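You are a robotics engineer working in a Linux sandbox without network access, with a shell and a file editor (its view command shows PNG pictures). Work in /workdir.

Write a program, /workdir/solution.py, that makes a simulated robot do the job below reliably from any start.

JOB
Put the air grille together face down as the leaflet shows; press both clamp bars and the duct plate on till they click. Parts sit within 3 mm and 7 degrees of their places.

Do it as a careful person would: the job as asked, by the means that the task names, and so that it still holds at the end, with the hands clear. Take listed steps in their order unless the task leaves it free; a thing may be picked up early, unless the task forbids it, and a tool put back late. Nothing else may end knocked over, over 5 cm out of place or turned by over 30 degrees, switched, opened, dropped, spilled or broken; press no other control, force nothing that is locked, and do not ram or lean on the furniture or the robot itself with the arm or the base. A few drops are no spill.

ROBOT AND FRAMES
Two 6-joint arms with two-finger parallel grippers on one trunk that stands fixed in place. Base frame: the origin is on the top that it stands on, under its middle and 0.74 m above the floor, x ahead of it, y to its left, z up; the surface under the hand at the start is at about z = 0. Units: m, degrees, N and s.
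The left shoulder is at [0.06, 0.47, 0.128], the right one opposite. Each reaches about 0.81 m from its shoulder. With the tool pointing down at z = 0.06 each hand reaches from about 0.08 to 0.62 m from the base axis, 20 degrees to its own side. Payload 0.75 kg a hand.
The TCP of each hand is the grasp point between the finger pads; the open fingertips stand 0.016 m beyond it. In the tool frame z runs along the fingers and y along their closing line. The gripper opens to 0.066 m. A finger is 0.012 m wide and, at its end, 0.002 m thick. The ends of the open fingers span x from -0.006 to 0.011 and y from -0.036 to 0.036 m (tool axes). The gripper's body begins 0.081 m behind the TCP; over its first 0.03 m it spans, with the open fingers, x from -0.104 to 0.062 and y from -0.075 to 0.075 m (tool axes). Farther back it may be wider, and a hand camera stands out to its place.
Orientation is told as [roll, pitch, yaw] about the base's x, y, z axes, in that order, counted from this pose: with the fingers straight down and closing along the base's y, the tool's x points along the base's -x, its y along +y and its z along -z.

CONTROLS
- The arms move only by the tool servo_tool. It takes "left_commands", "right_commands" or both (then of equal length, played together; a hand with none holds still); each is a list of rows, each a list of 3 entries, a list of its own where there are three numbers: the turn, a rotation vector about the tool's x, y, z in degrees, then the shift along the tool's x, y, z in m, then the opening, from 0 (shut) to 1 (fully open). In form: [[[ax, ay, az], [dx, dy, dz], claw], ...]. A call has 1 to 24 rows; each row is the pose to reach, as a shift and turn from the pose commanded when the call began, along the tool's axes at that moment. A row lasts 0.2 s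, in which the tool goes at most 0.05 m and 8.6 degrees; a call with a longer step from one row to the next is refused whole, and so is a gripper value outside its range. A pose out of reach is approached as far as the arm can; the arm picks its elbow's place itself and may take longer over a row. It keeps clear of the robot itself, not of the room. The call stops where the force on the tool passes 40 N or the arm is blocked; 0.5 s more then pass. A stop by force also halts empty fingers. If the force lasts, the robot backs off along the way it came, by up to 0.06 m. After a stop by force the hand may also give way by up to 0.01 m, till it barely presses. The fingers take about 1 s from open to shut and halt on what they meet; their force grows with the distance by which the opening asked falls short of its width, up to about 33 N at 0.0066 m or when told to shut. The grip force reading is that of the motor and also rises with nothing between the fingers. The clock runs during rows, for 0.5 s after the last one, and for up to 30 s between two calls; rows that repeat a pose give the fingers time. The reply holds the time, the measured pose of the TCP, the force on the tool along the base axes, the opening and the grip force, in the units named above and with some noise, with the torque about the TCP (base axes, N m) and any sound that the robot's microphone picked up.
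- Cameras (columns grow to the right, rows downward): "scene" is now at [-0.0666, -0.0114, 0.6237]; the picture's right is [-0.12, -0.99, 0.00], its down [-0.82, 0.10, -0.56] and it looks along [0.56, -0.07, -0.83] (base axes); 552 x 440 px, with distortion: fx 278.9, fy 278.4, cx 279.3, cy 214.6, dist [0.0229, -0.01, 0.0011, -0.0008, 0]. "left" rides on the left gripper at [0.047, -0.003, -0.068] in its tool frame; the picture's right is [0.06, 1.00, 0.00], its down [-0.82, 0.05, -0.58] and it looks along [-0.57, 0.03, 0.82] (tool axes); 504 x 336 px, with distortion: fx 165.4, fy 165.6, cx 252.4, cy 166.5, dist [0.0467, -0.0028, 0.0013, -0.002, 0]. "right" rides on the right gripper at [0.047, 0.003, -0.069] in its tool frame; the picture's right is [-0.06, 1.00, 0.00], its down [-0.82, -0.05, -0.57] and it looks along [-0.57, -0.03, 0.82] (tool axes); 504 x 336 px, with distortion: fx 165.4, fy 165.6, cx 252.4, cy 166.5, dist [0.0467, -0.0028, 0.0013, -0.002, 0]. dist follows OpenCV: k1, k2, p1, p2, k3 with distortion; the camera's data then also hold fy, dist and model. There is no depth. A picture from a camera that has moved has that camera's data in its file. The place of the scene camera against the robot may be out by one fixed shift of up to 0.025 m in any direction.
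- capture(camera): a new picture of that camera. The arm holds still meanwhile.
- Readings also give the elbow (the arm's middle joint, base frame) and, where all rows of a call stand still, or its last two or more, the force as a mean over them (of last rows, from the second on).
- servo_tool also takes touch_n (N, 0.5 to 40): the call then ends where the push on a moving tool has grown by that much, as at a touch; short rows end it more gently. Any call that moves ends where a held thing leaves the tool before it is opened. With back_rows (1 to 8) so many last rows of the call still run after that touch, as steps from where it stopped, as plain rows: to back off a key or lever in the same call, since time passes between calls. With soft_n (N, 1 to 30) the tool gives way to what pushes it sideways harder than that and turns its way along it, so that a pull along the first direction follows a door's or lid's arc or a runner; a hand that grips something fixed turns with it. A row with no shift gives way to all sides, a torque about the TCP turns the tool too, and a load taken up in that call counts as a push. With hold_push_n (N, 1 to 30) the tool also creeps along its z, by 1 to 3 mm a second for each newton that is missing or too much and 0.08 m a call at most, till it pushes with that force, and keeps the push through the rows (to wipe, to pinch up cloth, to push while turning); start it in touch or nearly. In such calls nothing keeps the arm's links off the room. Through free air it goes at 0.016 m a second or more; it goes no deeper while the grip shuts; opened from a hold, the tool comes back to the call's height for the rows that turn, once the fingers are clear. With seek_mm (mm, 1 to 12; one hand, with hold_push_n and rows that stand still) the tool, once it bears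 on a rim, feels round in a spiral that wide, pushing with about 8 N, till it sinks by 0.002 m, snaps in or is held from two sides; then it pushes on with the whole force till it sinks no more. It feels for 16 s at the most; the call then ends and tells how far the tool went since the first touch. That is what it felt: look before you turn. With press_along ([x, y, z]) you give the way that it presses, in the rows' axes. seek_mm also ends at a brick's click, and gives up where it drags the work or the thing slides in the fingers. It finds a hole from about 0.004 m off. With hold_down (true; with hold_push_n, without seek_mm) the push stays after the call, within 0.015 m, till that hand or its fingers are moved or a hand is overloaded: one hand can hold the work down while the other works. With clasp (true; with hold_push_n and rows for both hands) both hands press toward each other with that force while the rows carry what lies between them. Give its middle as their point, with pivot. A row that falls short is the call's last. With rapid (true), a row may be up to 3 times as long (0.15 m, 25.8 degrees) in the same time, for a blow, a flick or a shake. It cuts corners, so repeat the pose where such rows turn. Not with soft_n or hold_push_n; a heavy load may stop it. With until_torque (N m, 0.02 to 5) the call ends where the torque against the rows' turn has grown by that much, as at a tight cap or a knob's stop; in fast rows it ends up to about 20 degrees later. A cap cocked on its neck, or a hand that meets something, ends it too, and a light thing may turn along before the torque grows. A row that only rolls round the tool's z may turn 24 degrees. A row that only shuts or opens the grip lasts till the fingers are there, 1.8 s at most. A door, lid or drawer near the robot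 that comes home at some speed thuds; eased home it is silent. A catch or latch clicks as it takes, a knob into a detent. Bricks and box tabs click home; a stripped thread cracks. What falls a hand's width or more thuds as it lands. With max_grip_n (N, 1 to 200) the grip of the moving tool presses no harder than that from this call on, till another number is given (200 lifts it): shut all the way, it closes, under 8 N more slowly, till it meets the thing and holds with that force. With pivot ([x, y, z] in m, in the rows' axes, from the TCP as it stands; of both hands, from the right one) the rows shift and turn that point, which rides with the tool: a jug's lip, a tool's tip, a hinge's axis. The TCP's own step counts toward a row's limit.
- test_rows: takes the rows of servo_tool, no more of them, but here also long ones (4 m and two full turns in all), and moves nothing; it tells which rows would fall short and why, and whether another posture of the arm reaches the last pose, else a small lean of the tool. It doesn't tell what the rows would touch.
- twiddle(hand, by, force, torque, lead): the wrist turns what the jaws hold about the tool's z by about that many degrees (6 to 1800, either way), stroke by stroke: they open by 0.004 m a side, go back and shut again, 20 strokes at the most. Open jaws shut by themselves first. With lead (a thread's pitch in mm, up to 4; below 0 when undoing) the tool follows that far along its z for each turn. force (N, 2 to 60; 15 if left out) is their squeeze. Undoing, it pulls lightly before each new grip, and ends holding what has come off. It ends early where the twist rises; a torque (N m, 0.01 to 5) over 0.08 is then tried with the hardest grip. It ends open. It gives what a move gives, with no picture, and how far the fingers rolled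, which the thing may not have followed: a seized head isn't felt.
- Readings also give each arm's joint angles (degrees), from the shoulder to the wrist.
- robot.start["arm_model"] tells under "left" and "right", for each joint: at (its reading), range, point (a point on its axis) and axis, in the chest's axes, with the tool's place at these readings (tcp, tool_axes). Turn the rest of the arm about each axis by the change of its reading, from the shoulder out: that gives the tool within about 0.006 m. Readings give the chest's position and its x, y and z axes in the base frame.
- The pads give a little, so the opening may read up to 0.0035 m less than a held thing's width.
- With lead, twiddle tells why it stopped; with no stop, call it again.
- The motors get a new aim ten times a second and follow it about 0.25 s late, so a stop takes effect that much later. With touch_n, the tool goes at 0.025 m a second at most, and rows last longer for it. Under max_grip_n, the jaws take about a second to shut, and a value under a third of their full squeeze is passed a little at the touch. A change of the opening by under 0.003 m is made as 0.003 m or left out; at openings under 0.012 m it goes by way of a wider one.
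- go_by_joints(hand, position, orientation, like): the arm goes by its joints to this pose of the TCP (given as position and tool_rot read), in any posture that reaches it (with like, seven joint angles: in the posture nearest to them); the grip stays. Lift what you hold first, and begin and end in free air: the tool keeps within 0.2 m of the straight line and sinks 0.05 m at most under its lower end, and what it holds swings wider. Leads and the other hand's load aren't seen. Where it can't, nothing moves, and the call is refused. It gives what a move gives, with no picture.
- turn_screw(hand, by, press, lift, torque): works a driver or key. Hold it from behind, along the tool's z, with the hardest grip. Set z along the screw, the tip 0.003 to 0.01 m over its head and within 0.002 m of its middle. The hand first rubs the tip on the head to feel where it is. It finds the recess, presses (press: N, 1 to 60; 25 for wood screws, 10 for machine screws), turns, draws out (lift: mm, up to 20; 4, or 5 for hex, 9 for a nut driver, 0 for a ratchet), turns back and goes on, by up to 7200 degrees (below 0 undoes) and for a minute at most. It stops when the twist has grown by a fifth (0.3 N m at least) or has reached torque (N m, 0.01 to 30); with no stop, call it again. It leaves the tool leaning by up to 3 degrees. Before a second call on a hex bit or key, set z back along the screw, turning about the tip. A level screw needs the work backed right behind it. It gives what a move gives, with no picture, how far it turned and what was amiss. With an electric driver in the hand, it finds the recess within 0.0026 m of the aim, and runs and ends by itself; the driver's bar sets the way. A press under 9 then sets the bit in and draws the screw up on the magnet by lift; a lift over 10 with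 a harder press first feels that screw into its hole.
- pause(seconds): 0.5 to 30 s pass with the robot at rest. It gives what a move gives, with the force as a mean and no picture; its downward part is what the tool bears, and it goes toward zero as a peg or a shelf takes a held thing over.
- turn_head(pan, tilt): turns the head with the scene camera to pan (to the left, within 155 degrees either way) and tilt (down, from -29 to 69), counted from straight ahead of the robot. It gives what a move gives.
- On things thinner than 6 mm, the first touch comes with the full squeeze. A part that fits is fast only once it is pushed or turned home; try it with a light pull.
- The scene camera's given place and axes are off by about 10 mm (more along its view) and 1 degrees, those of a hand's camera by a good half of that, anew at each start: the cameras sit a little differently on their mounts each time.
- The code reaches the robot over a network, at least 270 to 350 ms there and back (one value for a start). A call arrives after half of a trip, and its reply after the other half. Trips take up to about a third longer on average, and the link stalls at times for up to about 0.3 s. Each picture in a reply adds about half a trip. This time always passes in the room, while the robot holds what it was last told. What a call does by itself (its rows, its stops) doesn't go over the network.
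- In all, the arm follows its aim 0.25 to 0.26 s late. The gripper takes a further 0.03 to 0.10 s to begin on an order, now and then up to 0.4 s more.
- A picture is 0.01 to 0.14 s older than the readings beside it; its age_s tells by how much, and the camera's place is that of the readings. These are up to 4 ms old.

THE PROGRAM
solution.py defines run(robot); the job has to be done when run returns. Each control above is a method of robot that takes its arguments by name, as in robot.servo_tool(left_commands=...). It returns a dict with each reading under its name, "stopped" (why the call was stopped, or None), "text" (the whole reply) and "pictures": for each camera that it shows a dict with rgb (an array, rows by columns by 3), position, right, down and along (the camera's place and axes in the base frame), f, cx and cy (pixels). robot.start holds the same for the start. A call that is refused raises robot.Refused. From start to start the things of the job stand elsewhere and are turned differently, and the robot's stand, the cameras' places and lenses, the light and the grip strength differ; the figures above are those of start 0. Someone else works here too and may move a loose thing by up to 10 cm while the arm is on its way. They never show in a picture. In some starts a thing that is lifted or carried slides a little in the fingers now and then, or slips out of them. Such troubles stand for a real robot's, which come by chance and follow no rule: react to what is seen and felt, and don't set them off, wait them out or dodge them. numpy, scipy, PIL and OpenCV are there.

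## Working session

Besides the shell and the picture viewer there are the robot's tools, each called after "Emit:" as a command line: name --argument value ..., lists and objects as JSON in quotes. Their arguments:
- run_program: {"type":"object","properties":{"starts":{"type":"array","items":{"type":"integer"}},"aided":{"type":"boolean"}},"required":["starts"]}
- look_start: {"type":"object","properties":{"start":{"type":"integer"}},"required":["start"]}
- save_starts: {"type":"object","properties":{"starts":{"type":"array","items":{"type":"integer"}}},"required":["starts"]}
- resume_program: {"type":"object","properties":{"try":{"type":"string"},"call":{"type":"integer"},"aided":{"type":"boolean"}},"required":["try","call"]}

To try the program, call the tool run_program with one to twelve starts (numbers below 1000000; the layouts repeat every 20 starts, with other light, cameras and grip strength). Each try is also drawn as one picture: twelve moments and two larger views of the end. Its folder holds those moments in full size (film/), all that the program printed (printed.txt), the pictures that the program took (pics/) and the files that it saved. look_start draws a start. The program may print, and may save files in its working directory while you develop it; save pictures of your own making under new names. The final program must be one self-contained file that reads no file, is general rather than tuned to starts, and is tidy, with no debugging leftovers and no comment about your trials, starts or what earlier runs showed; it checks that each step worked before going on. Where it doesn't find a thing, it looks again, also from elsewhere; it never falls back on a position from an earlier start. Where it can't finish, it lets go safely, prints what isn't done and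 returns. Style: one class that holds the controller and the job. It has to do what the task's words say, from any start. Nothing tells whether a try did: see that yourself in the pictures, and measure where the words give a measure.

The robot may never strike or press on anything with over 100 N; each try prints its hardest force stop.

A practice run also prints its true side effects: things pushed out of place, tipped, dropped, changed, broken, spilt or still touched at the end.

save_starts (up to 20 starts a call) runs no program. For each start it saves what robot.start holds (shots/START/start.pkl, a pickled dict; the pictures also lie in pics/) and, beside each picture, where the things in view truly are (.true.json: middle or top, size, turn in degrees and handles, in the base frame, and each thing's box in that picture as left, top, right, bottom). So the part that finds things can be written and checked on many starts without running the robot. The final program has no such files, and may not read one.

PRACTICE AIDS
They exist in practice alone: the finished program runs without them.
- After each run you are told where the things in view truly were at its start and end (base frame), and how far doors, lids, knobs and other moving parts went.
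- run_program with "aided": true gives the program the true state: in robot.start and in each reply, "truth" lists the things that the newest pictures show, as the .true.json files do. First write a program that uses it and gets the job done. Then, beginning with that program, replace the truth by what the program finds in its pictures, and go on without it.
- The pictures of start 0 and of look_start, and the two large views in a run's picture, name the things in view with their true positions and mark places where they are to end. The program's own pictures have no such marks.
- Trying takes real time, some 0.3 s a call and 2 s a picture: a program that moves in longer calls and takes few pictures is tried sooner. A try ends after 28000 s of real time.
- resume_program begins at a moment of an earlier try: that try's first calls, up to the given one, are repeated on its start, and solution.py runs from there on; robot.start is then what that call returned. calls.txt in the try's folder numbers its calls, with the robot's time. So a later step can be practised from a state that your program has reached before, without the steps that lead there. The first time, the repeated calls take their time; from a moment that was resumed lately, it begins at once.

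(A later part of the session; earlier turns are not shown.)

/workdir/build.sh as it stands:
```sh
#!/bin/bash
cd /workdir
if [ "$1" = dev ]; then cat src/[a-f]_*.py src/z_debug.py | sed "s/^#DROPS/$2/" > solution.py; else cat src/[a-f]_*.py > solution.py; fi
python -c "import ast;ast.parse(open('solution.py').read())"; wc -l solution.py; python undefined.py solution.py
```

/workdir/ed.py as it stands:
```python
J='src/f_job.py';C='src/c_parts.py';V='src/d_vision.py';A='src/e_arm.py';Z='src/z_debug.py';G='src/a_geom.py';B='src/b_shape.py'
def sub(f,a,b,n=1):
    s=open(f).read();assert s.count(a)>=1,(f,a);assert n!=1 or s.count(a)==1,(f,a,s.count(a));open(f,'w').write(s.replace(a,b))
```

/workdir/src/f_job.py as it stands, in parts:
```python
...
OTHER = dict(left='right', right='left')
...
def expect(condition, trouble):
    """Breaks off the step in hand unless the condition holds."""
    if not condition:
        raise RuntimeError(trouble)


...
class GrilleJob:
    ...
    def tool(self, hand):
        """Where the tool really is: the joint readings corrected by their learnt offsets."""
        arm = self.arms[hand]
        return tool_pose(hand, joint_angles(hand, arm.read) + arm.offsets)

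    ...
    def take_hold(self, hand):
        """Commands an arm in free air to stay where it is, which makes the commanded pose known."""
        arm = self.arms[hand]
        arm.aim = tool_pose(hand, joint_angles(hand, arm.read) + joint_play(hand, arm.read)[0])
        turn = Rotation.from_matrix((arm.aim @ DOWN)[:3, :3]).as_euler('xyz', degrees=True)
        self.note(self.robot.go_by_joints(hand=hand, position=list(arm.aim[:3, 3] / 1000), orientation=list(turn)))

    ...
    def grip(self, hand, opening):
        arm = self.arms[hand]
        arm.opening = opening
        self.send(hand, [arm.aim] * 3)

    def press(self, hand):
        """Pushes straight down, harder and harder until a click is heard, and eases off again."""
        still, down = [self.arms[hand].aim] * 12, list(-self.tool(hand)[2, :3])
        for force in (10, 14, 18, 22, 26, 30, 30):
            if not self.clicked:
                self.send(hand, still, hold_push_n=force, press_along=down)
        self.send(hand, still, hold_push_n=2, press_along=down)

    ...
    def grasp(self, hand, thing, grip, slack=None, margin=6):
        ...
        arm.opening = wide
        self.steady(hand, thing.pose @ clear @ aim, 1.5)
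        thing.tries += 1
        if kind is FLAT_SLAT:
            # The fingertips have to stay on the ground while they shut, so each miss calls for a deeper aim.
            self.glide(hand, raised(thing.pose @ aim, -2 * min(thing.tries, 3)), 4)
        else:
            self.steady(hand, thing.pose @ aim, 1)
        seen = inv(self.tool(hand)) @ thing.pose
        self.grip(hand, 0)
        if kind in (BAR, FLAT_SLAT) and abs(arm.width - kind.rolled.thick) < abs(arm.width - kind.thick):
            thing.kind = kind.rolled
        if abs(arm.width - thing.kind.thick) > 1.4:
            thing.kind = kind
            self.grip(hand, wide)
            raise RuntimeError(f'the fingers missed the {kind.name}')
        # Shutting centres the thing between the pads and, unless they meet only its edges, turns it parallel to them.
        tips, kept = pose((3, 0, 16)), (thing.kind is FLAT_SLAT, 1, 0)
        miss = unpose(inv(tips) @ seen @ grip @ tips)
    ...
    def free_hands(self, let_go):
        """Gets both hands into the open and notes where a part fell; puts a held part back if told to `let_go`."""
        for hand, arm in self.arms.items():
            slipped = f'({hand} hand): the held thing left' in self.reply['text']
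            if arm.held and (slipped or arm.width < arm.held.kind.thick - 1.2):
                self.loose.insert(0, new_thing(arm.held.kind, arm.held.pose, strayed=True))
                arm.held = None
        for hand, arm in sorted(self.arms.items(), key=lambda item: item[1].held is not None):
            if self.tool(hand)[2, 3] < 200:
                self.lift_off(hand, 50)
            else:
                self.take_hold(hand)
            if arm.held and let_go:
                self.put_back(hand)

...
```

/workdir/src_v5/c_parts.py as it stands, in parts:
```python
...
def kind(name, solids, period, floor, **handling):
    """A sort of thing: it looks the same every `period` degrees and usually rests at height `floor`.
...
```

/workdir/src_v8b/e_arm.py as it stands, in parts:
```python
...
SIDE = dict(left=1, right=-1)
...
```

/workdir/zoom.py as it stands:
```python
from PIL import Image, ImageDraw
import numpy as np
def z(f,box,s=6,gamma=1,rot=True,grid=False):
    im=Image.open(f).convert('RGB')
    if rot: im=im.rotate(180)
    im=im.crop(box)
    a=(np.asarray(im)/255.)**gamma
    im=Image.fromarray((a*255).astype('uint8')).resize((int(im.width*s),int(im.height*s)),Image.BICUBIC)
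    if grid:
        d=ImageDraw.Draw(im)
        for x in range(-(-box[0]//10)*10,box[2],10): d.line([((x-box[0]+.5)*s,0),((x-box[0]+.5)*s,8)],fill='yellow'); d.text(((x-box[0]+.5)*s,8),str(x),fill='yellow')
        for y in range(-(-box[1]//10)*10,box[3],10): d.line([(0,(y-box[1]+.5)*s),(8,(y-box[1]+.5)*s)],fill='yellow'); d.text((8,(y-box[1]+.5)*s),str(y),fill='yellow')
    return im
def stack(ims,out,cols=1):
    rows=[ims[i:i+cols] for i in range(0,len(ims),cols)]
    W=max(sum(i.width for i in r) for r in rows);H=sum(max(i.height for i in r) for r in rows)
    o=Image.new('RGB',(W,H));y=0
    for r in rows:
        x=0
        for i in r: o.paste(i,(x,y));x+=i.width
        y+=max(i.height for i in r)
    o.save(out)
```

```bash
cd /workdir && grep -n "held thing left" runs/042_start405/dev.txt; n=$(grep -n "held thing left" runs/042_start405/dev.txt | tail -1 | cut -d: -f1); sed -n "$((n-40)),$((n+30))p" runs/042_start405/dev.txt | cut -c1-220
```

```text
170:  #179 servo_tool !! ['stopped in row 4 (right hand): the held thing left the tool; the commanded pose is now the measured one'] {}
171:TROUBLE stopped in row 4 (right hand): the held thing left the tool; the commanded pose is now the measured one
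280:  #327 servo_tool !! ['stopped in row 1 (right hand): the held thing left the tool; the commanded pose is now the measured one'] {}
282:TROUBLE stopped in row 1 (right hand): the held thing left the tool; the commanded pose is now the measured one
   search SLAT 12 sc 0.84 d [-1.   0.2  1.1 -0.1 -0.   0.1] [0.74] 0.3s
PLAN left SLAT 4 lean 10 at [313.1 215.5  10.1   0.    0.  -89.6] tidy True
  look 69 left #270 t=700.7 real=557
   search SLAT 6 sc 0.80 d [-1.1 -0.5  0.  -0.1  0.   0. ] [] 0.3s
  grip left 0 -> 1.8 #275 32.7
  look 70 left #278 t=715.8 real=564
   search FRAME 12 sc 0.74 d [-3.7  3.9  2.   0.2 -0.1  0.3] [] 0.6s
   held d [ 0.5 -0.   0.2  0.  -0.2  0. ]
   MEASURE [15.6 -4.2 56.4  0.2  0.2 -0.5] truth [15. -4. 56.] yaw 0 tilt 1 F [0.4, -1.3, -0.1]
  look 71 left #281 t=720.4 real=568
   search FRAME 5 sc 0.62 d [0.1 0.1 0.1 0.1 0.  0.1] [] 0.4s
   held d [ 0.  0.  0.  0. -0. -0.]
   MEASURE [ 0.1  0.3 42.8  0.1 -0.1 -0.1] truth [ 1.  0. 42.] yaw 0 tilt 0 F [2.0, -4.9, 0.5]
  look 72 left #283 t=723.3 real=570
   search FRAME 5 sc 0.63 d [-0.2 -0.1  0.5  0.1 -0.1  0.2] [] 0.4s
   held d [-0.  0.  0.  0. -0.  0.]
   MEASURE [-1.7 -0.4 31.1 -0.   0.4 -0. ] truth [ 0.  0. 31.] yaw 1 tilt 0 F [0.4, 0.0, -0.9]
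  look 73 left #290 t=734.5 real=578
   search FRAME 5 sc 0.54 d [-0.3 -0.1 -0.5 -0.  -0.  -0. ] [] 0.4s
   held d [-0.  0.  0. -0.  0. -0.]
   MEASURE [-0.2 -0.1  0.7  0.2 -0.1 -0.1] truth [1. 0. 0.] yaw 0 tilt 0 F [1.3, -1.6, -1.5]
  grip left 9 -> 9.6 #291 0.1
  look 74 left #294 t=740.9 real=581
   search FRAME 9 sc 0.73 d [ 0.1  0.3  0.3  0.1 -0.2 -0.1] [] 0.6s
   search SLAT 1 sc 0.89 d [ 1.2  0.2  0.1 -0.2  0.2  0.1] [] 0.2s
   CHECK slat [ 1.2  0.2  0.1 -0.2  0.2  0.1] truth [1. 0. 0.] yaw 0 tilt 0 True
  look 75 right #298 t=755.2 real=587
   search FLAT_SLAT 20 sc 0.80 d [-6.   3.8  1.6  0.  -0.1 -0.8] [] 0.2s
PLAN right FLAT_SLAT 5 lean 25 at [276.6 220.9  17.2  24.2 -22.4 -88.3] tidy False
  look 76 right #300 t=758.3 real=589
   search FLAT_SLAT 6 sc 0.71 d [ 1.4  0.6  0.2  0.1 -0.4 -0. ] [0.48] 0.3s
  grip right 0 -> 18.5 #305 32.8
>> hand_over ['right'] {} #306
  look 77 left #313 t=794.6 real=606
  look 78 left #315 t=797.3 real=608
   search OFFERED_SLAT 15 sc 0.48 d [ 6.6  5.9 -9.2  6.5  2.2 -1.8] [0.4, 0.45] 0.8s
PLAN left SLAT 5 lean 20 at [283.  -15.  127.   -3.8  78.3 161.3] tidy False
   HANDOVER 127 est tilt 52
  #327 servo_tool !! ['stopped in row 1 (right hand): the held thing left the tool; the commanded pose is now the measured one'] {}
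  grip left 0 -> 1.8 #327 32.6
TROUBLE stopped in row 1 (right hand): the held thing left the tool; the commanded pose is now the measured one
>> free_hands [] {'let_go': False} #327
>> find_frame [] {} #331
  look 79 right #337 t=848.5 real=632
   search FRAME 120 sc 0.77 d [-0.1 -2.   2.2 -0.1  0.2 -1.1] [0.59, 0.56] 4.9s
  #339 servo_tool !! ['heard: thud'] {}
  look 80 left #340 t=863.1 real=644
  look 81 left #342 t=867.0 real=645
  look 82 left #344 t=870.9 real=647
   search FRAME 9 sc 0.66 d [ 1.   0.8 -1.9  0.3 -0.   1.1] [] 1.5s
   search SLAT 120 sc 0.37 d [ 50.   57.4   3.4 -10.3  12.9 -90.6] [0.35, 0.32] 9.6s
   search FLAT_SLAT 120 sc 0.22 d [-15.6  31.5  31.6 -30.2   2.6 -72.3] [0.2, 0.15] 9.3s
>> HUNT False FLAT_SLAT [288.8   1.1 135.4] yaw 180 tilt 45 truth [285. -30.  14.] yaw -90.0 tilt 180
  look 83 left #346 t=896.5 real=678
   search SLAT 12 sc 0.86 d [-2.3  0.3  1.9 -0.   0.1  0.1] [] 0.3s
PLAN left SLAT 5 lean 10 at [341.2 216.9  10.9   0.    0.  -89.6] tidy True
  look 84 left #348 t=899.5 real=680
   search SLAT 6 sc 0.84 d [-0.3 -0.1 -0.6  0.   0.1 -0. ] [0.13] 0.3s
  grip left 0 -> 1.8 #353 33.6
  look 85 left #356 t=914.5 real=688
   search FRAME 12 sc 0.77 d [-0.9  1.  -0.1  0.2 -0.2  0. ] [0.62] 0.5s
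   held d [-0.2  0.   0.2  0.  -0.2 -0. ]
   MEASURE [11.8 -5.  59.4 -0.3  0.4 -0.3] truth [12. -5. 58.] yaw 0 tilt 0 F [-3.3, 3.6, -2.3]
  look 86 left #362 t=923.9 real=693
   search FRAME 5 sc 0.67 d [-0.1 -0.2 -0.1  0.  -0.1  0.1] [] 0.5s
   held d [ 0.  0.  0.  0. -0.  0.]
   MEASURE [-0.9 -0.5 42.3 -0.   0.2 -0.1] truth [ 0.  0. 41.] yaw 0 tilt 0 F [1.6, -3.1, -0.7]
  look 87 left #366 t=929.7 real=698
   search FRAME 5 sc 0.67 d [ 0.1  0.1  0.1  0.  -0.1 -0. ] [] 0.4s
   held d [ 0. -0.  0. -0.  0. -0.]
   MEASURE [ 0.1 -0.3 43.7 -0.2  0.1 -0.1] truth [ 1.  0. 43.] yaw 0 tilt 0 F [2.2, -2.7, 0.5]
```

```bash
cd /workdir && sed -n 325,332p runs/042_start405/calls.txt | cut -c1-600; grep -l "held thing left" runs/*/dev.txt | wc -l; grep -B3 -h "held thing left" runs/*/dev.txt | grep -c HANDOVER; cat src/z_debug.py
```

```text
325 815.4 s servo_tool
326 817.0 s servo_tool
327 818.6 s servo_tool
328 821.1 s servo_tool
329 822.1 s go_by_joints
330 824.3 s servo_tool
331 825.4 s go_by_joints
332 831.0 s servo_tool
35
2


# ---- development only
import pickle, time, traceback, os
np.set_printoptions(precision=1, suppress=True, linewidth=200)
LOG = open('dev.txt', 'w'); SHOTS = []; NSHOT = [0]; T0 = time.time(); SHOTFILE = open('shots.pk', 'wb')
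def tilt_of(T): return np.degrees(np.arccos(np.clip(T[2, 2], -1, 1)))
DROPS = {}; MODE = ''; DONE = set()
#DROPS
if MODE == 'endwise': SHUTTERS = SHUTTERS[::-1]
if MODE == 'topple': STEPS = STEPS[:7]
_print = print
def say(*a): _print(*a, file=LOG, flush=True)
def print(*a): _print(*[str(x)[:70] for x in a]); say('TROUBLE', *a, *([traceback.format_exc()] if isinstance(a[0], ValueError) else []))
_search = search
def flush(keep=0):
    while len(SHOTS) > keep: pickle.dump(SHOTS.pop(0), SHOTFILE); SHOTFILE.flush()
def NAME(shape): return next((n for n, k in globals().items() if isinstance(k, Record) and getattr(k, 'shape', None) is shape), 'FRAME')
def search(views, kind, around, reach, turn, slack, others=(), *a, **k):
    t = time.process_time(); fs = _search(views, kind, around, reach, turn, slack, others, *a, **k)
    for view in views:
        if hasattr(view, 'fits'): view.fits += [(NAME(kind.shape), f.pose, f.score, around) for f in fs[:1 if reach < 100 else 3]]
    say('   search', NAME(kind.shape), reach, ' ; '.join(f'sc {f.score:.2f} d {unpose(inv(around) @ f.pose)}' for f in fs[:1]), [round(float(f.score), 2) for f in fs[1:3]], f'{time.process_time() - t:.1f}s')
    return fs
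class Spy:
    def __init__(s, robot): s.r = robot; s.start = robot.start; s.Refused = robot.Refused; s.n = 0; s.truth = None
    def __getattr__(s, name):
        def call(**k):
            r = getattr(s.r, name)(**k); s.n += 1
            if r.get('truth'): s.truth = r['truth']
            extra = [l for l in r['text'].split('\n') if not re.match(r'(time|left_|right_|chest|head pan|left joints|right joints|.*stops so far)', l)]
            if name != 'capture' and (extra or r['stopped']): say(f'  #{s.n} {name} !!', extra or r['stopped'], {a: b for a, b in k.items() if a.endswith('_n')})
            return r
        return call
class Debug(GrilleJob):
    def look(s, camera):
        flush(3)
        raw = {}
        r0 = s.robot
        class Tap:
            def capture(_, camera): raw.update(r0.capture(camera=camera)); return raw
        s.robot = Tap()
        try: v = super().look(camera)
        finally: s.robot = r0
        v.fits = []
        SHOTS.append(dict(call=r0.n, cam=camera, pic=raw['pictures'][camera], camera=v.camera, fits=v.fits, truth=raw.get('truth'),
                          frame=s.frame and s.frame.pose, fitted=[(NAME(q.kind.shape), q.seat) for q in s.fitted], loose=[(NAME(q.kind.shape), q.pose, q.strayed) for q in s.loose],
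                          held={h: (NAME(a.held.kind.shape), a.held.in_hand) for h, a in s.arms.items() if a.held},
                          tools={h: s.tool(h) for h in SIDE}, mounts={h: a.mount for h, a in s.arms.items()}, widths={h: a.width for h, a in s.arms.items()}))
        say(f'  look {NSHOT[0]} {camera} #{r0.n} t={s.reply["time"]} real={time.time()-T0:.0f}'); NSHOT[0] += 1
        return v
    def tr(s, name, near):
        L = [t for t in s.robot.truth or [] if t['name'].endswith(name)]
        if L:
            t = min(L, key=lambda t: norm(np.array(t['centre']) * 1000 - near[:3, 3] - (0, 0, 8)))
            return flat(*np.array(t['centre'][:2]) * 1000, t['centre'][2] * 1000 - t['size'][2] * 500, t['yaw'] + 90 * ('bar' in name)), t['tilt']
    def sight_held(s, view, p, afresh):
        a = p.pose
        try: super().sight_held(view, p, afresh)
        finally: view.fits.append((NAME(p.kind.shape), p.pose, 1, a)); say('   held d', unpose(inv(a) @ p.pose))
    def rel(s, p):
        a, b = s.tr('frame', s.frame.pose), s.tr(p.kind.name, p.pose)
        if a and b:
            F = a[0] @ flat(yaw=180 * round((yaw_of(s.frame.pose) - yaw_of(a[0])) / 180)); u = unpose(inv(p.seat) @ inv(F) @ b[0]); return f'truth {u[:3]} yaw {wrap(u[5], p.kind.period):.0f} tilt {b[1]}'
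    def measure(s, hand, afresh=False):
        m = super().measure(hand, afresh)
        say('   MEASURE', m, s.rel(s.arms[hand].held), 'F', s.reply[hand + '_wrist_force'])
        return m
    def confirm(s, views):
        p = s.placed; r = super().confirm(views); say('   CHECK', p.kind.name, s.off_seat(p), s.rel(p), r); return r
    def calibrate(s, hand, thing):
        r = super().calibrate(hand, thing); say('offsets', hand, s.arms[hand].offsets, r); return r
    def grasp(s, hand, thing, grip, *a, **k):
        say('PLAN', hand, NAME(thing.kind.shape), len(s.fitted), 'lean', round(180 - tilt_of(grip)), 'at', unpose(thing.pose), 'tidy', thing.tidy)
        if thing.pose[2, 3] > 100: say('   HANDOVER', s.tr('slat', thing.pose) and s.tr('slat', thing.pose)[1], 'est tilt', round(tilt_of(thing.pose)))
        return super().grasp(hand, thing, grip, *a, **k)
    def grip(s, hand, opening):
        try: super().grip(hand, opening)
        finally: say(f'  grip {hand} {opening} -> {s.arms[hand].width:.1f} #{s.robot.n}', s.reply[hand + '_finger_force'])
    def press(s, hand, *a, **k):
        A = s.tool(hand); r = super().press(hand, *a, **k); say('  pressed', s.tool(hand)[:3, 3] - A[:3, 3], s.reply[hand + '_wrist_force']); return r
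    def hunt(s, part):
        r = GrilleJob.hunt(s, part); c = apply(part.pose, (0, 0, part.kind.top / 2))
        L = [t for t in s.robot.truth or [] if t['name'].endswith(part.kind.name)]
        t = L and min(L, key=lambda t: norm(np.array(t['centre']) * 1000 - c))
        say('>> HUNT', r, NAME(part.kind.shape), c, f'yaw {yaw_of(part.pose):.0f} tilt {tilt_of(part.pose):.0f}', t and f"truth {np.array(t['centre']) * 1000} yaw {t['yaw']} tilt {t['tilt']}")
        return r
    def drop(s, hand, seat):
        """open the fingers somewhere on the way to the seat"""
        p = s.arms[hand].held; rng = np.random.default_rng(int(abs(s.robot.start['left_position'][0]) * 1e4) + len(s.fitted) + s.robot.n)
        p.seat = min((seat @ flat(yaw=y) for y in range(0, 360, p.kind.period)), key=lambda S: s.strain(hand, within_reach(hand, s.frame.pose @ raised(S, 50) @ inv(p.in_hand))) if 1 else 0)
        goal = within_reach(hand, s.above(p, p.kind.mouth + 25)); start = s.tool(hand); start[2, 3] = goal[2, 3]
        u = rng.uniform(0.15, 1); J = s.joints_for(hand, within_reach(hand, start)) * (1 - u) + u * s.joints_for(hand, goal)
        s.park(OTHER[hand]); s.travel(hand, tool_pose(hand, J), goal[2, 3]); say('DROP', round(u, 2), unpose(p.pose))
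        s.arms[hand].opening = p.kind.thick + 12; s.arms[hand].held = None
        s.send(hand, [s.arms[hand].aim] * 3); s.loose.insert(0, new_thing(p.kind, p.pose, strayed=True)); s.rise(hand, 40)
    def bring_over(s, hand, seat):
        if DROPS.get(len(s.fitted)):
            DROPS[len(s.fitted)] -= 1; s.drop(hand, seat); raise RuntimeError('dropped on purpose')
        n = len(s.fitted)
        if MODE == 'topple' and n in (0, 2, 4, 6) and n not in DONE and s.arms[hand].held.tidy:
            DONE.add(n); p = s.arms[hand].held; rng = np.random.default_rng(int(abs(s.robot.start['left_position'][0]) * 1e4) + n)
            d = rng.choice((-1, 1)) * rng.uniform(6, 10)
            s.steady(hand, p.home @ flat(rng.uniform(-15, 15), d, 14, rng.uniform(-2, 2)) @ pose(turn=(-np.sign(d) * -25, 0, 0)) @ inv(p.in_hand), 1.5); say('TOPPLE', d)
            s.arms[hand].opening = 30; s.arms[hand].held = None
            s.send(hand, [s.arms[hand].aim] * 3); s.loose.insert(0, new_thing(p.kind, p.pose, strayed=True)); s.rise(hand, 40)
            raise RuntimeError('dropped on purpose')
        super().bring_over(hand, seat)
        p = s.arms[hand].held
        if MODE == 'back' and not p.tidy and 'back' not in DONE:
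            DONE.add('back'); s.free_hands(True); raise RuntimeError('put back on purpose')
        if MODE == 'inject' and len(s.fitted) not in DONE:
            DONE.add(len(s.fitted)); n = len(s.fitted)
            if n in (1, 4, 7, 8):
                e = {1: -3.5, 4: 3.5, 7: -3, 8: 3 if int(abs(s.robot.start['left_position'][0]) * 1e4) % 2 else -3}[n]
                t = facing_away(p); p.in_hand = p.in_hand @ t @ flat(-e) @ t; say('INJECT true offset away from camera', e)
            if n == 11:
                k = int(abs(s.robot.start['left_position'][0]) * 1e4) % 3
                s.steady(hand, pose(((0, 0, 0), (6, 0, 0), (12, 4, 0))[k]) @ s.above(p, 88)); say('DROP over collar', k)
                s.arms[hand].opening = p.kind.thick + 12; s.arms[hand].held = None
                s.send(hand, [s.arms[hand].aim] * 3); s.loose.insert(0, new_thing(p.kind, p.pose, strayed=True)); s.rise(hand, 40)
                raise RuntimeError('dropped on purpose')
    def get_bearings(s):
        global SHUTTERS
        super().get_bearings()
        if MODE != 'far': return
        lead = s.loose[-1]; old = lead.pose.copy(); rng = np.random.default_rng(int(abs(s.robot.start['left_position'][0]) * 1e4))
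        r, h, d = rng.uniform(605, 632), rng.uniform(-15, -9), rng.choice((55, 75, 90, 110, 125))
        SHUTTERS = SHUTTERS[::-1]
        hand = s.pick(SHUTTER, STEPS[-1][1]); SHUTTERS = SHUTTERS[::-1]
        p = s.arms[hand].held; P = flat(60, 470, 0, h) @ flat(r, 0, 0, d); p.pose = p.home
        grip = tips_at(p.kind.pinch, 0, 0)
        s.arms[hand].held.home = min((P, P @ flat(yaw=180)), key=lambda T: abs(wrap(yaw_of(T @ inv(p.in_hand) @ DOWN) - h)))
        # lean more for the reach: set it down, take it again with the steepest lean
        far = p.home; p.home = flat(old[0, 3] - 5, old[1, 3], 9, yaw_of(far)); p.home[:2, 3] = (s.tool(hand) @ p.in_hand)[:2, 3] - (25, 0)
        s.put_back(hand); s.loose[0].strayed = False
        lean = ENDWISE_SHUTTER.lean; ENDWISE_SHUTTER.lean = (30, 31); SHUTTERS = SHUTTERS[::-1]
        hand = s.pick(SHUTTER, STEPS[-1][1]); SHUTTERS = SHUTTERS[::-1]; ENDWISE_SHUTTER.lean = lean
        p = s.arms[hand].held; p.home = min((P, P @ flat(yaw=180)), key=lambda T: abs(wrap(yaw_of(T @ inv(p.in_hand) @ DOWN) - h)))
        s.put_back(hand); say('FAR', r, h, d, unpose(s.loose[0].pose))
        s.loose = [q for q in s.loose if q.kind not in SHUTTERS] + [new_thing(SHUTTER, old)] * int(rng.random() < 0.7)
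    def follow(s, hand, path, settle=2):
        aim = s.arms[hand].aim
        try: super().follow(hand, path, settle)
        except s.robot.Refused:
            say('REFUSED PATH', hand, joint_angles(hand, aim), '\n', np.array(path)); raise
    def collect(s):
        s.stand_clear(); s.get_bearings(); k = int(abs(s.robot.start['left_position'][0]) * 1e4) % 4
        for kind, seat in STEPS[:k]: s.persist(partial(s.fit, kind, seat), 2)
        for kind, seat in STEPS[k:k + 3] + STEPS[7:8] + STEPS[9:11]:
            try:
                strays = [p for p in s.loose if p.strayed]; s.loose = [p for p in s.loose if not p.strayed]
                hand = s.pick(kind, seat); s.drop(hand, seat); lead = s.loose[0]
                say('VIEWS', NSHOT[0], NAME(kind.shape)); s.look_all_round(level(lead.pose, 0))
            except RuntimeError as t:
                print(t); s.free_hands(True)
for _n in ('hand_over', 'put_back', 'free_hands', 'find_frame'):
    def _wrap(n):
        def f(s, *a, **k):
            say('>>', n, [x if isinstance(x, (str, bool)) else getattr(getattr(x, 'kind', x), 'name', '') for x in a], k, f'#{s.robot.n}')
            return getattr(GrilleJob, n)(s, *a, **k)
        return f
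    setattr(Debug, _n, _wrap(_n))
def run(robot):
    try: job = Debug(Spy(robot)); job.collect() if MODE == 'collect' else job.run()
    except Exception:
        say(traceback.format_exc()); print(traceback.format_exc().splitlines()[-1][:200])
    finally:
        flush()
```

```bash
cd /workdir && for f in $(grep -l "held thing left" runs/*/dev.txt); do awk -v f=$f '/HANDOVER/{h=NR} /held thing left/ && /!!/{ if (NR-h<4 && h) {print f, NR, $0; getline; print "     ", $0} }' $f; done | cut -c1-220; echo; grep -h HANDOVER runs/*/dev.txt | wc -l; sed -n 160,180p runs/042_start405/dev.txt | cut -c1-200
```

```text
runs/040_start402/dev.txt 363   #371 servo_tool !! ['stopped in row 4 (left hand): the held thing left the tool; the commanded pose is now the measured one'] {}
      TROUBLE stopped in row 4 (left hand): the held thing left the tool; the commanded pose is now the measured one
runs/042_start405/dev.txt 280   #327 servo_tool !! ['stopped in row 1 (right hand): the held thing left the tool; the commanded pose is now the measured one'] {}
        grip left 0 -> 1.8 #327 32.6

35
  look 45 left #168 t=432.0 real=365
   search FRAME 9 sc 0.72 d [-1.2  0.   0.4 -0.   0.2 -0.1] [0.35] 0.6s
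   search SLAT 1 sc 0.94 d [ 0.   0.2 -0.  -0.1 -0.1  0.1] [] 0.1s
   CHECK slat [ 0.   0.2 -0.  -0.1 -0.1  0.1] truth [1. 0. 0.] yaw 0 tilt 0 True
  look 46 right #172 t=446.4 real=372
   search FLAT_SLAT 20 sc 0.83 d [-6.9  3.8  1.3  0.1 -0.  -0.6] [] 0.2s
PLAN right FLAT_SLAT 3 lean 25 at [220.6 217.3  17.2  24.5 -22.6 -88.2] tidy False
  look 47 right #174 t=449.5 real=374
   search FLAT_SLAT 6 sc 0.74 d [ 1.7  0.3  0.6  0.1 -0.4  0. ] [] 0.3s
  grip right 0 -> 18.4 #178 33.6
  #179 servo_tool !! ['stopped in row 4 (right hand): the held thing left the tool; the commanded pose is now the measured one'] {}
TROUBLE stopped in row 4 (right hand): the held thing left the tool; the commanded pose is now the measured one
>> free_hands [] {'let_go': False} #179
>> find_frame [] {} #182
  look 48 right #184 t=467.7 real=384
   search FRAME 120 sc 0.72 d [ 0.6 -1.7  1.9 -0.2 -0.  -1.1] [0.52, 0.47] 4.7s
  look 49 left #187 t=482.0 real=395
  look 50 left #189 t=485.9 real=397
  look 51 left #191 t=489.8 real=399
   search FRAME 9 sc 0.44 d [ 2.3 -2.9 -0.3  0.   0.3  1.1] [0.29] 1.8s
   search SLAT 120 sc 0.51 d [  1.    0.1   0.6 -15.9  -1.   11.9] [0.4, 0.25] 10.4s
```

```bash
cd /workdir && cp -r src src_v9a && python - <<'E'
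from ed import *
sub(J, '''    def press(self, hand):
''', '''    def shut(self, hand):
        """Shuts the fingers; it does no harm if the other hand loses its hold as they take over."""
        try:
            self.grip(hand, 0)
        except RuntimeError as trouble:
            expect(self.has_lost(OTHER[hand]), trouble)
            for side in SIDE:
                self.take_hold(side)
            self.grip(hand, 0)

    def has_lost(self, hand):
        return f'({hand} hand): the held thing left' in self.reply['text']

    def press(self, hand):
''')
sub(J, '''        seen = inv(self.tool(hand)) @ thing.pose
        self.grip(hand, 0)
''', '''        seen = inv(self.tool(hand)) @ thing.pose
        self.shut(hand)
''')
sub(J, '''            slipped = f'({hand} hand): the held thing left' in self.reply['text']
            if arm.held and (slipped or arm.width < arm.held.kind.thick - 1.2):
''', '''            if arm.held and (self.has_lost(hand) or arm.width < arm.held.kind.thick - 1.2):
''')
E
./build.sh; cat chk.py
```

```text
1513 solution.py
undefined []
no attr [] unused methods [] unused globals [] long []
from dev import *
import re,os
exec(open('src/f_job.py').read())
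# chk.py RUNPREFIX: last true pose of every part against the frame
def T_of(t): return flat(*np.array(t['centre'][:2])*1000,t['centre'][2]*1000-t['size'][2]*500,t['yaw']+90*('bar' in t['name']))
for d in sorted(glob.glob(f'runs/{sys.argv[1]}*'),key=lambda d:int(d.split('start')[1])):
    r=os.path.basename(d);S=loadrun(r);last={}
    for sh in S:
        tr=sh['truth'] or []
        F=[t for t in tr if t['name']=='grille frame']
        if not F or sh['frame'] is None: continue
        F=T_of(F[0]);F=F@flat(yaw=180*round((yaw_of(sh['frame'])-yaw_of(F))/180))
        for i,(n,seat) in enumerate(sh['fitted']+[(None,None)]):
            if n is None:
                if i>=len(STEPS) or sh['held']: continue
                k,seat=STEPS[i]
            else: k=globals()[n]
            for t in tr:
                if t['name'].endswith(k.name):
                    u=unpose(inv(F@seat)@T_of(t));u[5]=wrap(u[5],k.period)
                    if norm(u[:2])<9: last[i]=(u,t['tilt'])
    out=[]
    for name,ids in (('slat',range(7)),('bar',(7,8)),('cas',(9,)),('pl',(10,)),('sh',(11,))):
        U=[np.r_[norm(last[i][0][:3]),abs(last[i][0][5]),min(last[i][1],abs(180-last[i][1]))] for i in ids if i in last]
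        out.append(f"{name}{len(U)} "+('%.1f/%.0f/%.0f'%tuple(np.max(U,0)) if U else '-'))
    txt=open(d+'/dev.txt').read()
    print(r,' '.join(out),'snaps',txt.count('snap'),'pops',txt.count('pop'),'thud',txt.count('thud'),'hunts',txt.count('HUNT'),'troubles',txt.count('TROUBLE')-1,re.findall(r'END.*',txt))
```

Emit:
run_program --starts '[410,411,412,413,414,415,416,417,418,419]' --aided false

```text
start 410: the program ran to its end; ended at 900 s after 415 calls; force stops 0; side effects: none; picture: runs/043_start410/film.png
truly, at the start (base frame, m): grille frame middle [0.289, -0.035, 0.022], turned -94.0 degrees; grille slat middle [0.175, 0.22, 0.019], turned -90.0 degrees; grille slat middle [0.203, 0.22, 0.019], turned -90.0 degrees; grille slat middle [0.231, 0.22, 0.019], turned -90.0 degrees; grille slat middle [0.259, 0.22, 0.019], turned -90.0 degrees; grille slat middle [0.287, 0.22, 0.019], turned -90.0 degrees; grille slat middle [0.315, 0.22, 0.019], turned -90.0 degrees; grille slat middle [0.343, 0.22, 0.019], turned -90.0 degrees; filter cassette middle [0.18, -0.299, 0.021], turned 139.0 degrees; draught shutter middle [0.475, 0.28, 0.028], turned -14.0 degrees; clamp bar middle [0.375, 0.176, 0.014], turned 179.0 degrees; clamp bar middle [0.452, 0.121, 0.014], turned -14.0 degrees; duct plate middle [0.434, -0.285, 0.032], turned -91.0 degrees; grille slat board middle [0.33, 0.22, 0.009], turned -90.0 degrees; grille filter board middle [0.338, -0.284, 0.005], turned -91.0 degrees; air grille leaflet middle [0.628, -0.043, 0.133], turned -91.0 degrees
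truly, at the end (base frame, m): grille frame middle [0.294, -0.042, 0.022], turned -94.0 degrees; draught shutter middle [0.294, -0.043, 0.079], turned -94.0 degrees; duct plate middle [0.294, -0.042, 0.059], turned -94.0 degrees; grille filter board middle [0.338, -0.284, 0.005], turned -91.0 degrees; grille slat board middle [0.33, 0.22, 0.009], turned -90.0 degrees
The grille is assembled.

start 411: the program ran to its end; ended at 878 s after 392 calls; force stops 0; side effects: none; picture: runs/043_start411/film.png
truly, at the start (base frame, m): grille frame middle [0.33, 0.011, 0.022], turned -92.0 degrees; grille slat middle [0.22, 0.27, 0.019], turned -90.0 degrees; grille slat middle [0.248, 0.27, 0.019], turned -90.0 degrees; grille slat middle [0.276, 0.27, 0.019], turned -90.0 degrees; grille slat middle [0.304, 0.269, 0.019], turned -90.0 degrees; grille slat middle [0.332, 0.269, 0.019], turned -90.0 degrees; grille slat middle [0.36, 0.269, 0.019], turned -90.0 degrees; grille slat middle [0.388, 0.269, 0.019], turned -90.0 degrees; filter cassette middle [0.222, -0.303, 0.021], turned -97.0 degrees; draught shutter middle [0.564, 0.34, 0.026], turned -174.0 degrees; clamp bar middle [0.422, 0.269, 0.014], turned 0.0 degrees; clamp bar middle [0.454, 0.269, 0.014], turned 0.0 degrees; duct plate middle [0.487, -0.274, 0.032], turned -90.0 degrees; grille slat board middle [0.375, 0.269, 0.009], turned -90.0 degrees; grille filter board middle [0.392, -0.274, 0.005], turned -90.0 degrees; air grille leaflet middle [0.679, -0.03, 0.133], turned -90.0 degrees
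truly, at the end (base frame, m): grille frame middle [0.34, 0.008, 0.022], turned -92.0 degrees; draught shutter middle [0.34, 0.009, 0.079], turned 88.0 degrees; duct plate middle [0.34, 0.008, 0.059], turned -92.0 degrees; grille slat board middle [0.376, 0.269, 0.009], turned -90.0 degrees; grille filter board middle [0.392, -0.274, 0.005], turned -90.0 degrees
The grille is assembled.

start 412: the program ran to its end; ended at 788 s after 346 calls; force stops 0; side effects: none; picture: runs/043_start412/film.png
truly, at the start (base frame, m): grille frame middle [0.314, -0.014, 0.022], turned -84.0 degrees; grille slat middle [0.221, 0.246, 0.019], turned -93.0 degrees; grille slat middle [0.249, 0.244, 0.019], turned -93.0 degrees; grille slat middle [0.277, 0.243, 0.019], turned -93.0 degrees; grille slat middle [0.305, 0.242, 0.019], turned -93.0 degrees; grille slat middle [0.333, 0.24, 0.019], turned -93.0 degrees; grille slat middle [0.361, 0.239, 0.019], turned -93.0 degrees; grille slat middle [0.389, 0.238, 0.019], turned -93.0 degrees; filter cassette middle [0.223, -0.299, 0.021], turned -108.0 degrees; draught shutter middle [0.548, 0.252, 0.028], turned 160.0 degrees; clamp bar middle [0.423, 0.256, 0.014], turned -7.0 degrees; clamp bar middle [0.454, 0.235, 0.014], turned -3.0 degrees; duct plate middle [0.446, -0.363, 0.032], turned -86.0 degrees; grille slat board middle [0.376, 0.238, 0.009], turned -93.0 degrees; grille filter board middle [0.39, -0.275, 0.005], turned -90.0 degrees; air grille leaflet middle [0.676, -0.03, 0.133], turned -90.0 degrees
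truly, at the end (base frame, m): grille frame middle [0.318, -0.018, 0.022], turned -83.0 degrees; draught shutter middle [0.318, -0.017, 0.079], turned 97.0 degrees; duct plate middle [0.318, -0.018, 0.059], turned -83.0 degrees; grille filter board middle [0.39, -0.275, 0.005], turned -90.0 degrees; grille slat board middle [0.376, 0.238, 0.009], turned -93.0 degrees
The grille is assembled.

start 413: the program ran to its end; ended at 808 s after 361 calls; force stops 0; side effects: none; picture: runs/043_start413/film.png
truly, at the start (base frame, m): grille frame middle [0.305, 0.013, 0.022], turned 84.0 degrees; grille slat middle [0.225, 0.27, 0.019], turned -90.0 degrees; grille slat middle [0.253, 0.27, 0.019], turned -90.0 degrees; grille slat middle [0.281, 0.27, 0.019], turned -90.0 degrees; grille slat middle [0.309, 0.27, 0.019], turned -90.0 degrees; grille slat middle [0.337, 0.27, 0.019], turned -90.0 degrees; grille slat middle [0.365, 0.27, 0.019], turned -90.0 degrees; grille slat middle [0.393, 0.27, 0.019], turned -90.0 degrees; filter cassette middle [0.23, -0.31, 0.021], turned -150.0 degrees; draught shutter middle [0.541, 0.338, 0.028], turned -169.0 degrees; clamp bar middle [0.427, 0.27, 0.014], turned 0.0 degrees; clamp bar middle [0.459, 0.27, 0.014], turned 0.0 degrees; duct plate middle [0.481, -0.336, 0.032], turned 172.0 degrees; grille slat board middle [0.38, 0.27, 0.009], turned -90.0 degrees; grille filter board middle [0.386, -0.237, 0.005], turned -91.0 degrees; air grille leaflet middle [0.675, 0.005, 0.133], turned -91.0 degrees
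truly, at the end (base frame, m): grille frame middle [0.308, 0.011, 0.022], turned 83.0 degrees; draught shutter middle [0.308, 0.011, 0.079], turned 83.0 degrees; duct plate middle [0.308, 0.011, 0.059], turned 173.0 degrees; grille slat board middle [0.38, 0.27, 0.009], turned -90.0 degrees; grille filter board middle [0.386, -0.237, 0.005], turned -91.0 degrees
The grille is assembled.

start 414: the program ran to its end; ended at 934 s after 428 calls; force stops 0; side effects: none; picture: runs/043_start414/film.png
truly, at the start (base frame, m): grille frame middle [0.321, 0.007, 0.022], turned -176.0 degrees; grille slat middle [0.225, 0.27, 0.019], turned -90.0 degrees; grille slat middle [0.253, 0.27, 0.019], turned -90.0 degrees; grille slat middle [0.281, 0.27, 0.019], turned -90.0 degrees; grille slat middle [0.309, 0.27, 0.019], turned -90.0 degrees; grille slat middle [0.337, 0.27, 0.019], turned -90.0 degrees; grille slat middle [0.365, 0.27, 0.019], turned -90.0 degrees; grille slat middle [0.393, 0.27, 0.019], turned -90.0 degrees; filter cassette middle [0.29, -0.225, 0.021], turned -90.0 degrees; draught shutter middle [0.525, 0.361, 0.028], turned 21.0 degrees; clamp bar middle [0.427, 0.27, 0.014], turned 0.0 degrees; clamp bar middle [0.456, 0.257, 0.014], turned 0.0 degrees; duct plate middle [0.485, -0.225, 0.032], turned -90.0 degrees; grille filter board middle [0.39, -0.225, 0.005], turned -90.0 degrees; grille slat board middle [0.38, 0.27, 0.009], turned -90.0 degrees; air grille leaflet middle [0.676, 0.02, 0.133], turned -90.0 degrees
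truly, at the end (base frame, m): grille frame middle [0.324, 0.002, 0.022], turned -175.0 degrees; draught shutter middle [0.324, 0.003, 0.079], turned 4.0 degrees; duct plate middle [0.324, 0.002, 0.059], turned -85.0 degrees; grille slat board middle [0.38, 0.27, 0.009], turned -90.0 degrees; grille filter board middle [0.39, -0.225, 0.005], turned -90.0 degrees
The grille is assembled.

start 415: the program ran to its end; ended at 931 s after 411 calls; force stops 0; side effects: none; picture: runs/043_start415/film.png
truly, at the start (base frame, m): grille frame middle [0.34, 0.02, 0.022], turned -90.0 degrees; grille slat middle [0.22, 0.27, 0.019], turned -90.0 degrees; grille slat middle [0.248, 0.27, 0.019], turned -90.0 degrees; grille slat middle [0.276, 0.27, 0.019], turned -90.0 degrees; grille slat middle [0.304, 0.27, 0.019], turned -90.0 degrees; grille slat middle [0.332, 0.27, 0.019], turned -90.0 degrees; grille slat middle [0.36, 0.27, 0.019], turned -90.0 degrees; grille slat middle [0.388, 0.27, 0.019], turned -90.0 degrees; filter cassette middle [0.224, -0.291, 0.021], turned -37.0 degrees; draught shutter middle [0.568, 0.308, 0.026], turned -179.0 degrees; clamp bar middle [0.422, 0.27, 0.014], turned 0.0 degrees; clamp bar middle [0.454, 0.269, 0.014], turned 0.0 degrees; duct plate middle [0.514, -0.322, 0.03], turned -5.0 degrees; grille filter board middle [0.39, -0.225, 0.005], turned -90.0 degrees; grille slat board middle [0.375, 0.27, 0.009], turned -90.0 degrees; air grille leaflet middle [0.676, 0.02, 0.133], turned -90.0 degrees
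truly, at the end (base frame, m): grille frame middle [0.346, 0.014, 0.022], turned -90.0 degrees; draught shutter middle [0.347, 0.015, 0.079], turned 91.0 degrees; duct plate middle [0.346, 0.014, 0.059], turned -180.0 degrees; grille slat board middle [0.374, 0.27, 0.009], turned -90.0 degrees; grille filter board middle [0.39, -0.225, 0.005], turned -90.0 degrees
The grille is assembled.

start 416: the program ran to its end; ended at 1111 s after 465 calls; force stops 0; side effects: none; picture: runs/043_start416/film.png
truly, at the start (base frame, m): grille frame middle [0.327, 0.02, 0.022], turned -94.0 degrees; grille slat middle [0.218, 0.277, 0.019], turned -85.0 degrees; grille slat middle [0.246, 0.279, 0.019], turned -85.0 degrees; grille slat middle [0.274, 0.282, 0.019], turned -85.0 degrees; grille slat middle [0.302, 0.284, 0.019], turned -85.0 degrees; grille slat middle [0.33, 0.286, 0.019], turned -85.0 degrees; grille slat middle [0.358, 0.288, 0.019], turned -85.0 degrees; grille slat middle [0.385, 0.291, 0.019], turned -85.0 degrees; filter cassette middle [0.221, -0.286, 0.021], turned 147.0 degrees; draught shutter middle [0.539, 0.388, 0.027], turned 1.0 degrees; clamp bar middle [0.419, 0.294, 0.014], turned 5.0 degrees; clamp bar middle [0.451, 0.296, 0.014], turned 5.0 degrees; duct plate middle [0.485, -0.225, 0.032], turned -90.0 degrees; grille filter board middle [0.39, -0.225, 0.005], turned -90.0 degrees; grille slat board middle [0.372, 0.29, 0.009], turned -85.0 degrees; air grille leaflet middle [0.676, 0.02, 0.133], turned -90.0 degrees
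truly, at the end (base frame, m): grille frame middle [0.334, 0.019, 0.022], turned -95.0 degrees; draught shutter middle [0.334, 0.018, 0.079], turned -95.0 degrees; duct plate middle [0.334, 0.019, 0.059], turned -95.0 degrees; grille slat board middle [0.367, 0.289, 0.009], turned -85.0 degrees; grille filter board middle [0.39, -0.225, 0.005], turned -90.0 degrees
stopped in row 8 (left hand): the held thing left the tool; the commanded pose is now the measured one
the fingers missed the slat
The grille is assembled.

start 417: the program ran to its end; ended at 801 s after 364 calls; force stops 0; side effects: none; picture: runs/043_start417/film.png
truly, at the start (base frame, m): grille frame middle [0.336, 0.116, 0.022], turned -82.0 degrees; grille slat middle [0.218, 0.37, 0.019], turned -88.0 degrees; grille slat middle [0.246, 0.371, 0.019], turned -88.0 degrees; grille slat middle [0.274, 0.372, 0.019], turned -88.0 degrees; grille slat middle [0.302, 0.373, 0.019], turned -88.0 degrees; grille slat middle [0.33, 0.374, 0.019], turned -88.0 degrees; grille slat middle [0.358, 0.375, 0.019], turned -88.0 degrees; grille slat middle [0.386, 0.376, 0.019], turned -88.0 degrees; filter cassette middle [0.221, -0.214, 0.021], turned 90.0 degrees; draught shutter middle [0.51, 0.38, 0.028], turned -88.0 degrees; clamp bar middle [0.42, 0.377, 0.014], turned 2.0 degrees; clamp bar middle [0.452, 0.378, 0.014], turned 2.0 degrees; duct plate middle [0.485, -0.147, 0.032], turned -90.0 degrees; grille slat board middle [0.373, 0.375, 0.009], turned -88.0 degrees; grille filter board middle [0.39, -0.147, 0.005], turned -90.0 degrees
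truly, at the end (base frame, m): grille frame middle [0.339, 0.115, 0.022], turned -83.0 degrees; draught shutter middle [0.339, 0.115, 0.079], turned -82.0 degrees; duct plate middle [0.339, 0.115, 0.059], turned -83.0 degrees; grille slat board middle [0.373, 0.375, 0.009], turned -88.0 degrees; grille filter board middle [0.39, -0.147, 0.005], turned -90.0 degrees
The grille is assembled.

start 418: the program ran to its end; ended at 886 s after 398 calls; force stops 0; side effects: none; picture: runs/043_start418/film.png
truly, at the start (base frame, m): grille frame middle [0.329, -0.045, 0.022], turned -98.0 degrees; grille slat middle [0.225, 0.22, 0.019], turned -90.0 degrees; grille slat middle [0.253, 0.22, 0.019], turned -90.0 degrees; grille slat middle [0.281, 0.22, 0.019], turned -90.0 degrees; grille slat middle [0.309, 0.22, 0.019], turned -90.0 degrees; grille slat middle [0.337, 0.22, 0.019], turned -90.0 degrees; grille slat middle [0.365, 0.22, 0.019], turned -90.0 degrees; grille slat middle [0.393, 0.22, 0.019], turned -90.0 degrees; filter cassette middle [0.292, -0.297, 0.021], turned -90.0 degrees; draught shutter middle [0.524, 0.186, 0.028], turned -5.0 degrees; clamp bar middle [0.427, 0.22, 0.014], turned 0.0 degrees; clamp bar middle [0.459, 0.22, 0.014], turned 0.0 degrees; duct plate middle [0.487, -0.297, 0.032], turned -90.0 degrees; grille slat board middle [0.38, 0.22, 0.009], turned -90.0 degrees; grille filter board middle [0.392, -0.297, 0.005], turned -90.0 degrees; air grille leaflet middle [0.677, -0.051, 0.133], turned -90.0 degrees
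truly, at the end (base frame, m): grille frame middle [0.338, -0.053, 0.022], turned -99.0 degrees; draught shutter middle [0.338, -0.054, 0.079], turned -98.0 degrees; duct plate middle [0.338, -0.053, 0.059], turned -98.0 degrees; grille filter board middle [0.392, -0.297, 0.005], turned -90.0 degrees; grille slat board middle [0.38, 0.22, 0.009], turned -90.0 degrees
The grille is assembled.

start 419: the program ran to its end; ended at 854 s after 377 calls; force stops 0; side effects: none; picture: runs/043_start419/film.png
truly, at the start (base frame, m): grille frame middle [0.376, 0.025, 0.022], turned 174.0 degrees; grille slat middle [0.223, 0.3, 0.019], turned -89.0 degrees; grille slat middle [0.251, 0.301, 0.019], turned -89.0 degrees; grille slat middle [0.279, 0.301, 0.019], turned -89.0 degrees; grille slat middle [0.307, 0.301, 0.019], turned -89.0 degrees; grille slat middle [0.335, 0.302, 0.019], turned -89.0 degrees; grille slat middle [0.363, 0.302, 0.019], turned -89.0 degrees; grille slat middle [0.391, 0.303, 0.019], turned -89.0 degrees; filter cassette middle [0.233, -0.239, 0.021], turned 114.0 degrees; draught shutter middle [0.515, 0.305, 0.028], turned -89.0 degrees; clamp bar middle [0.425, 0.303, 0.014], turned 1.0 degrees; clamp bar middle [0.457, 0.304, 0.014], turned 1.0 degrees; duct plate middle [0.49, -0.316, 0.032], turned -110.0 degrees; grille filter board middle [0.39, -0.225, 0.005], turned -90.0 degrees; grille slat board middle [0.378, 0.303, 0.009], turned -89.0 degrees; air grille leaflet middle [0.676, 0.02, 0.133], turned -90.0 degrees
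truly, at the end (base frame, m): grille frame middle [0.383, 0.02, 0.022], turned 174.0 degrees; draught shutter middle [0.383, 0.019, 0.079], turned -6.0 degrees; duct plate middle [0.383, 0.02, 0.059], turned -96.0 degrees; grille slat board middle [0.378, 0.302, 0.009], turned -89.0 degrees; grille filter board middle [0.39, -0.225, 0.005], turned -90.0 degrees
The grille is assembled.
```

```bash
cd /workdir && cp solution.py solution_v9_prod.py && cp -r src src_v9 && cat inside.py && python inside.py 043
```

```text
import sys,glob,os,re
from PIL import Image,ImageDraw
from zoom import stack
# inside.py RUN: the watcher's pictures before the cassette and before the plate
ims=[]
for d in sorted(sum((glob.glob(f'runs/{a}*') for a in sys.argv[1:]),[])):
    fs=sorted(glob.glob(d+'/pics/*.png'))[3:]
    seq=''.join(os.path.basename(f).split('_')[1][0] for f in fs)
    hits=[m.start()+2 for m in re.finditer('rrlll',seq) if m.start()>50]
    for i in hits[-2:]:
        im=Image.open(fs[i]).convert('RGB').crop((130,20,374,220)).resize((366,300),Image.BICUBIC).point(lambda v:255*(v/255)**.75)
        ImageDraw.Draw(im).text((2,2),d[5:]+' '+os.path.basename(fs[i]),fill=(255,255,0));ims.append(im)
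    print(d,hits,len(seq))
stack(ims,"v/a.png",6)
runs/043_start410 [90, 98] 109
runs/043_start411 [83, 90] 102
runs/043_start412 [77, 84] 95
runs/043_start413 [77, 84] 96
runs/043_start414 [83, 91] 104
runs/043_start415 [83, 92] 106
runs/043_start416 [100, 107] 122
runs/043_start417 [81, 90] 103
runs/043_start418 [79, 88] 100
runs/043_start419 [77, 84] 97
```

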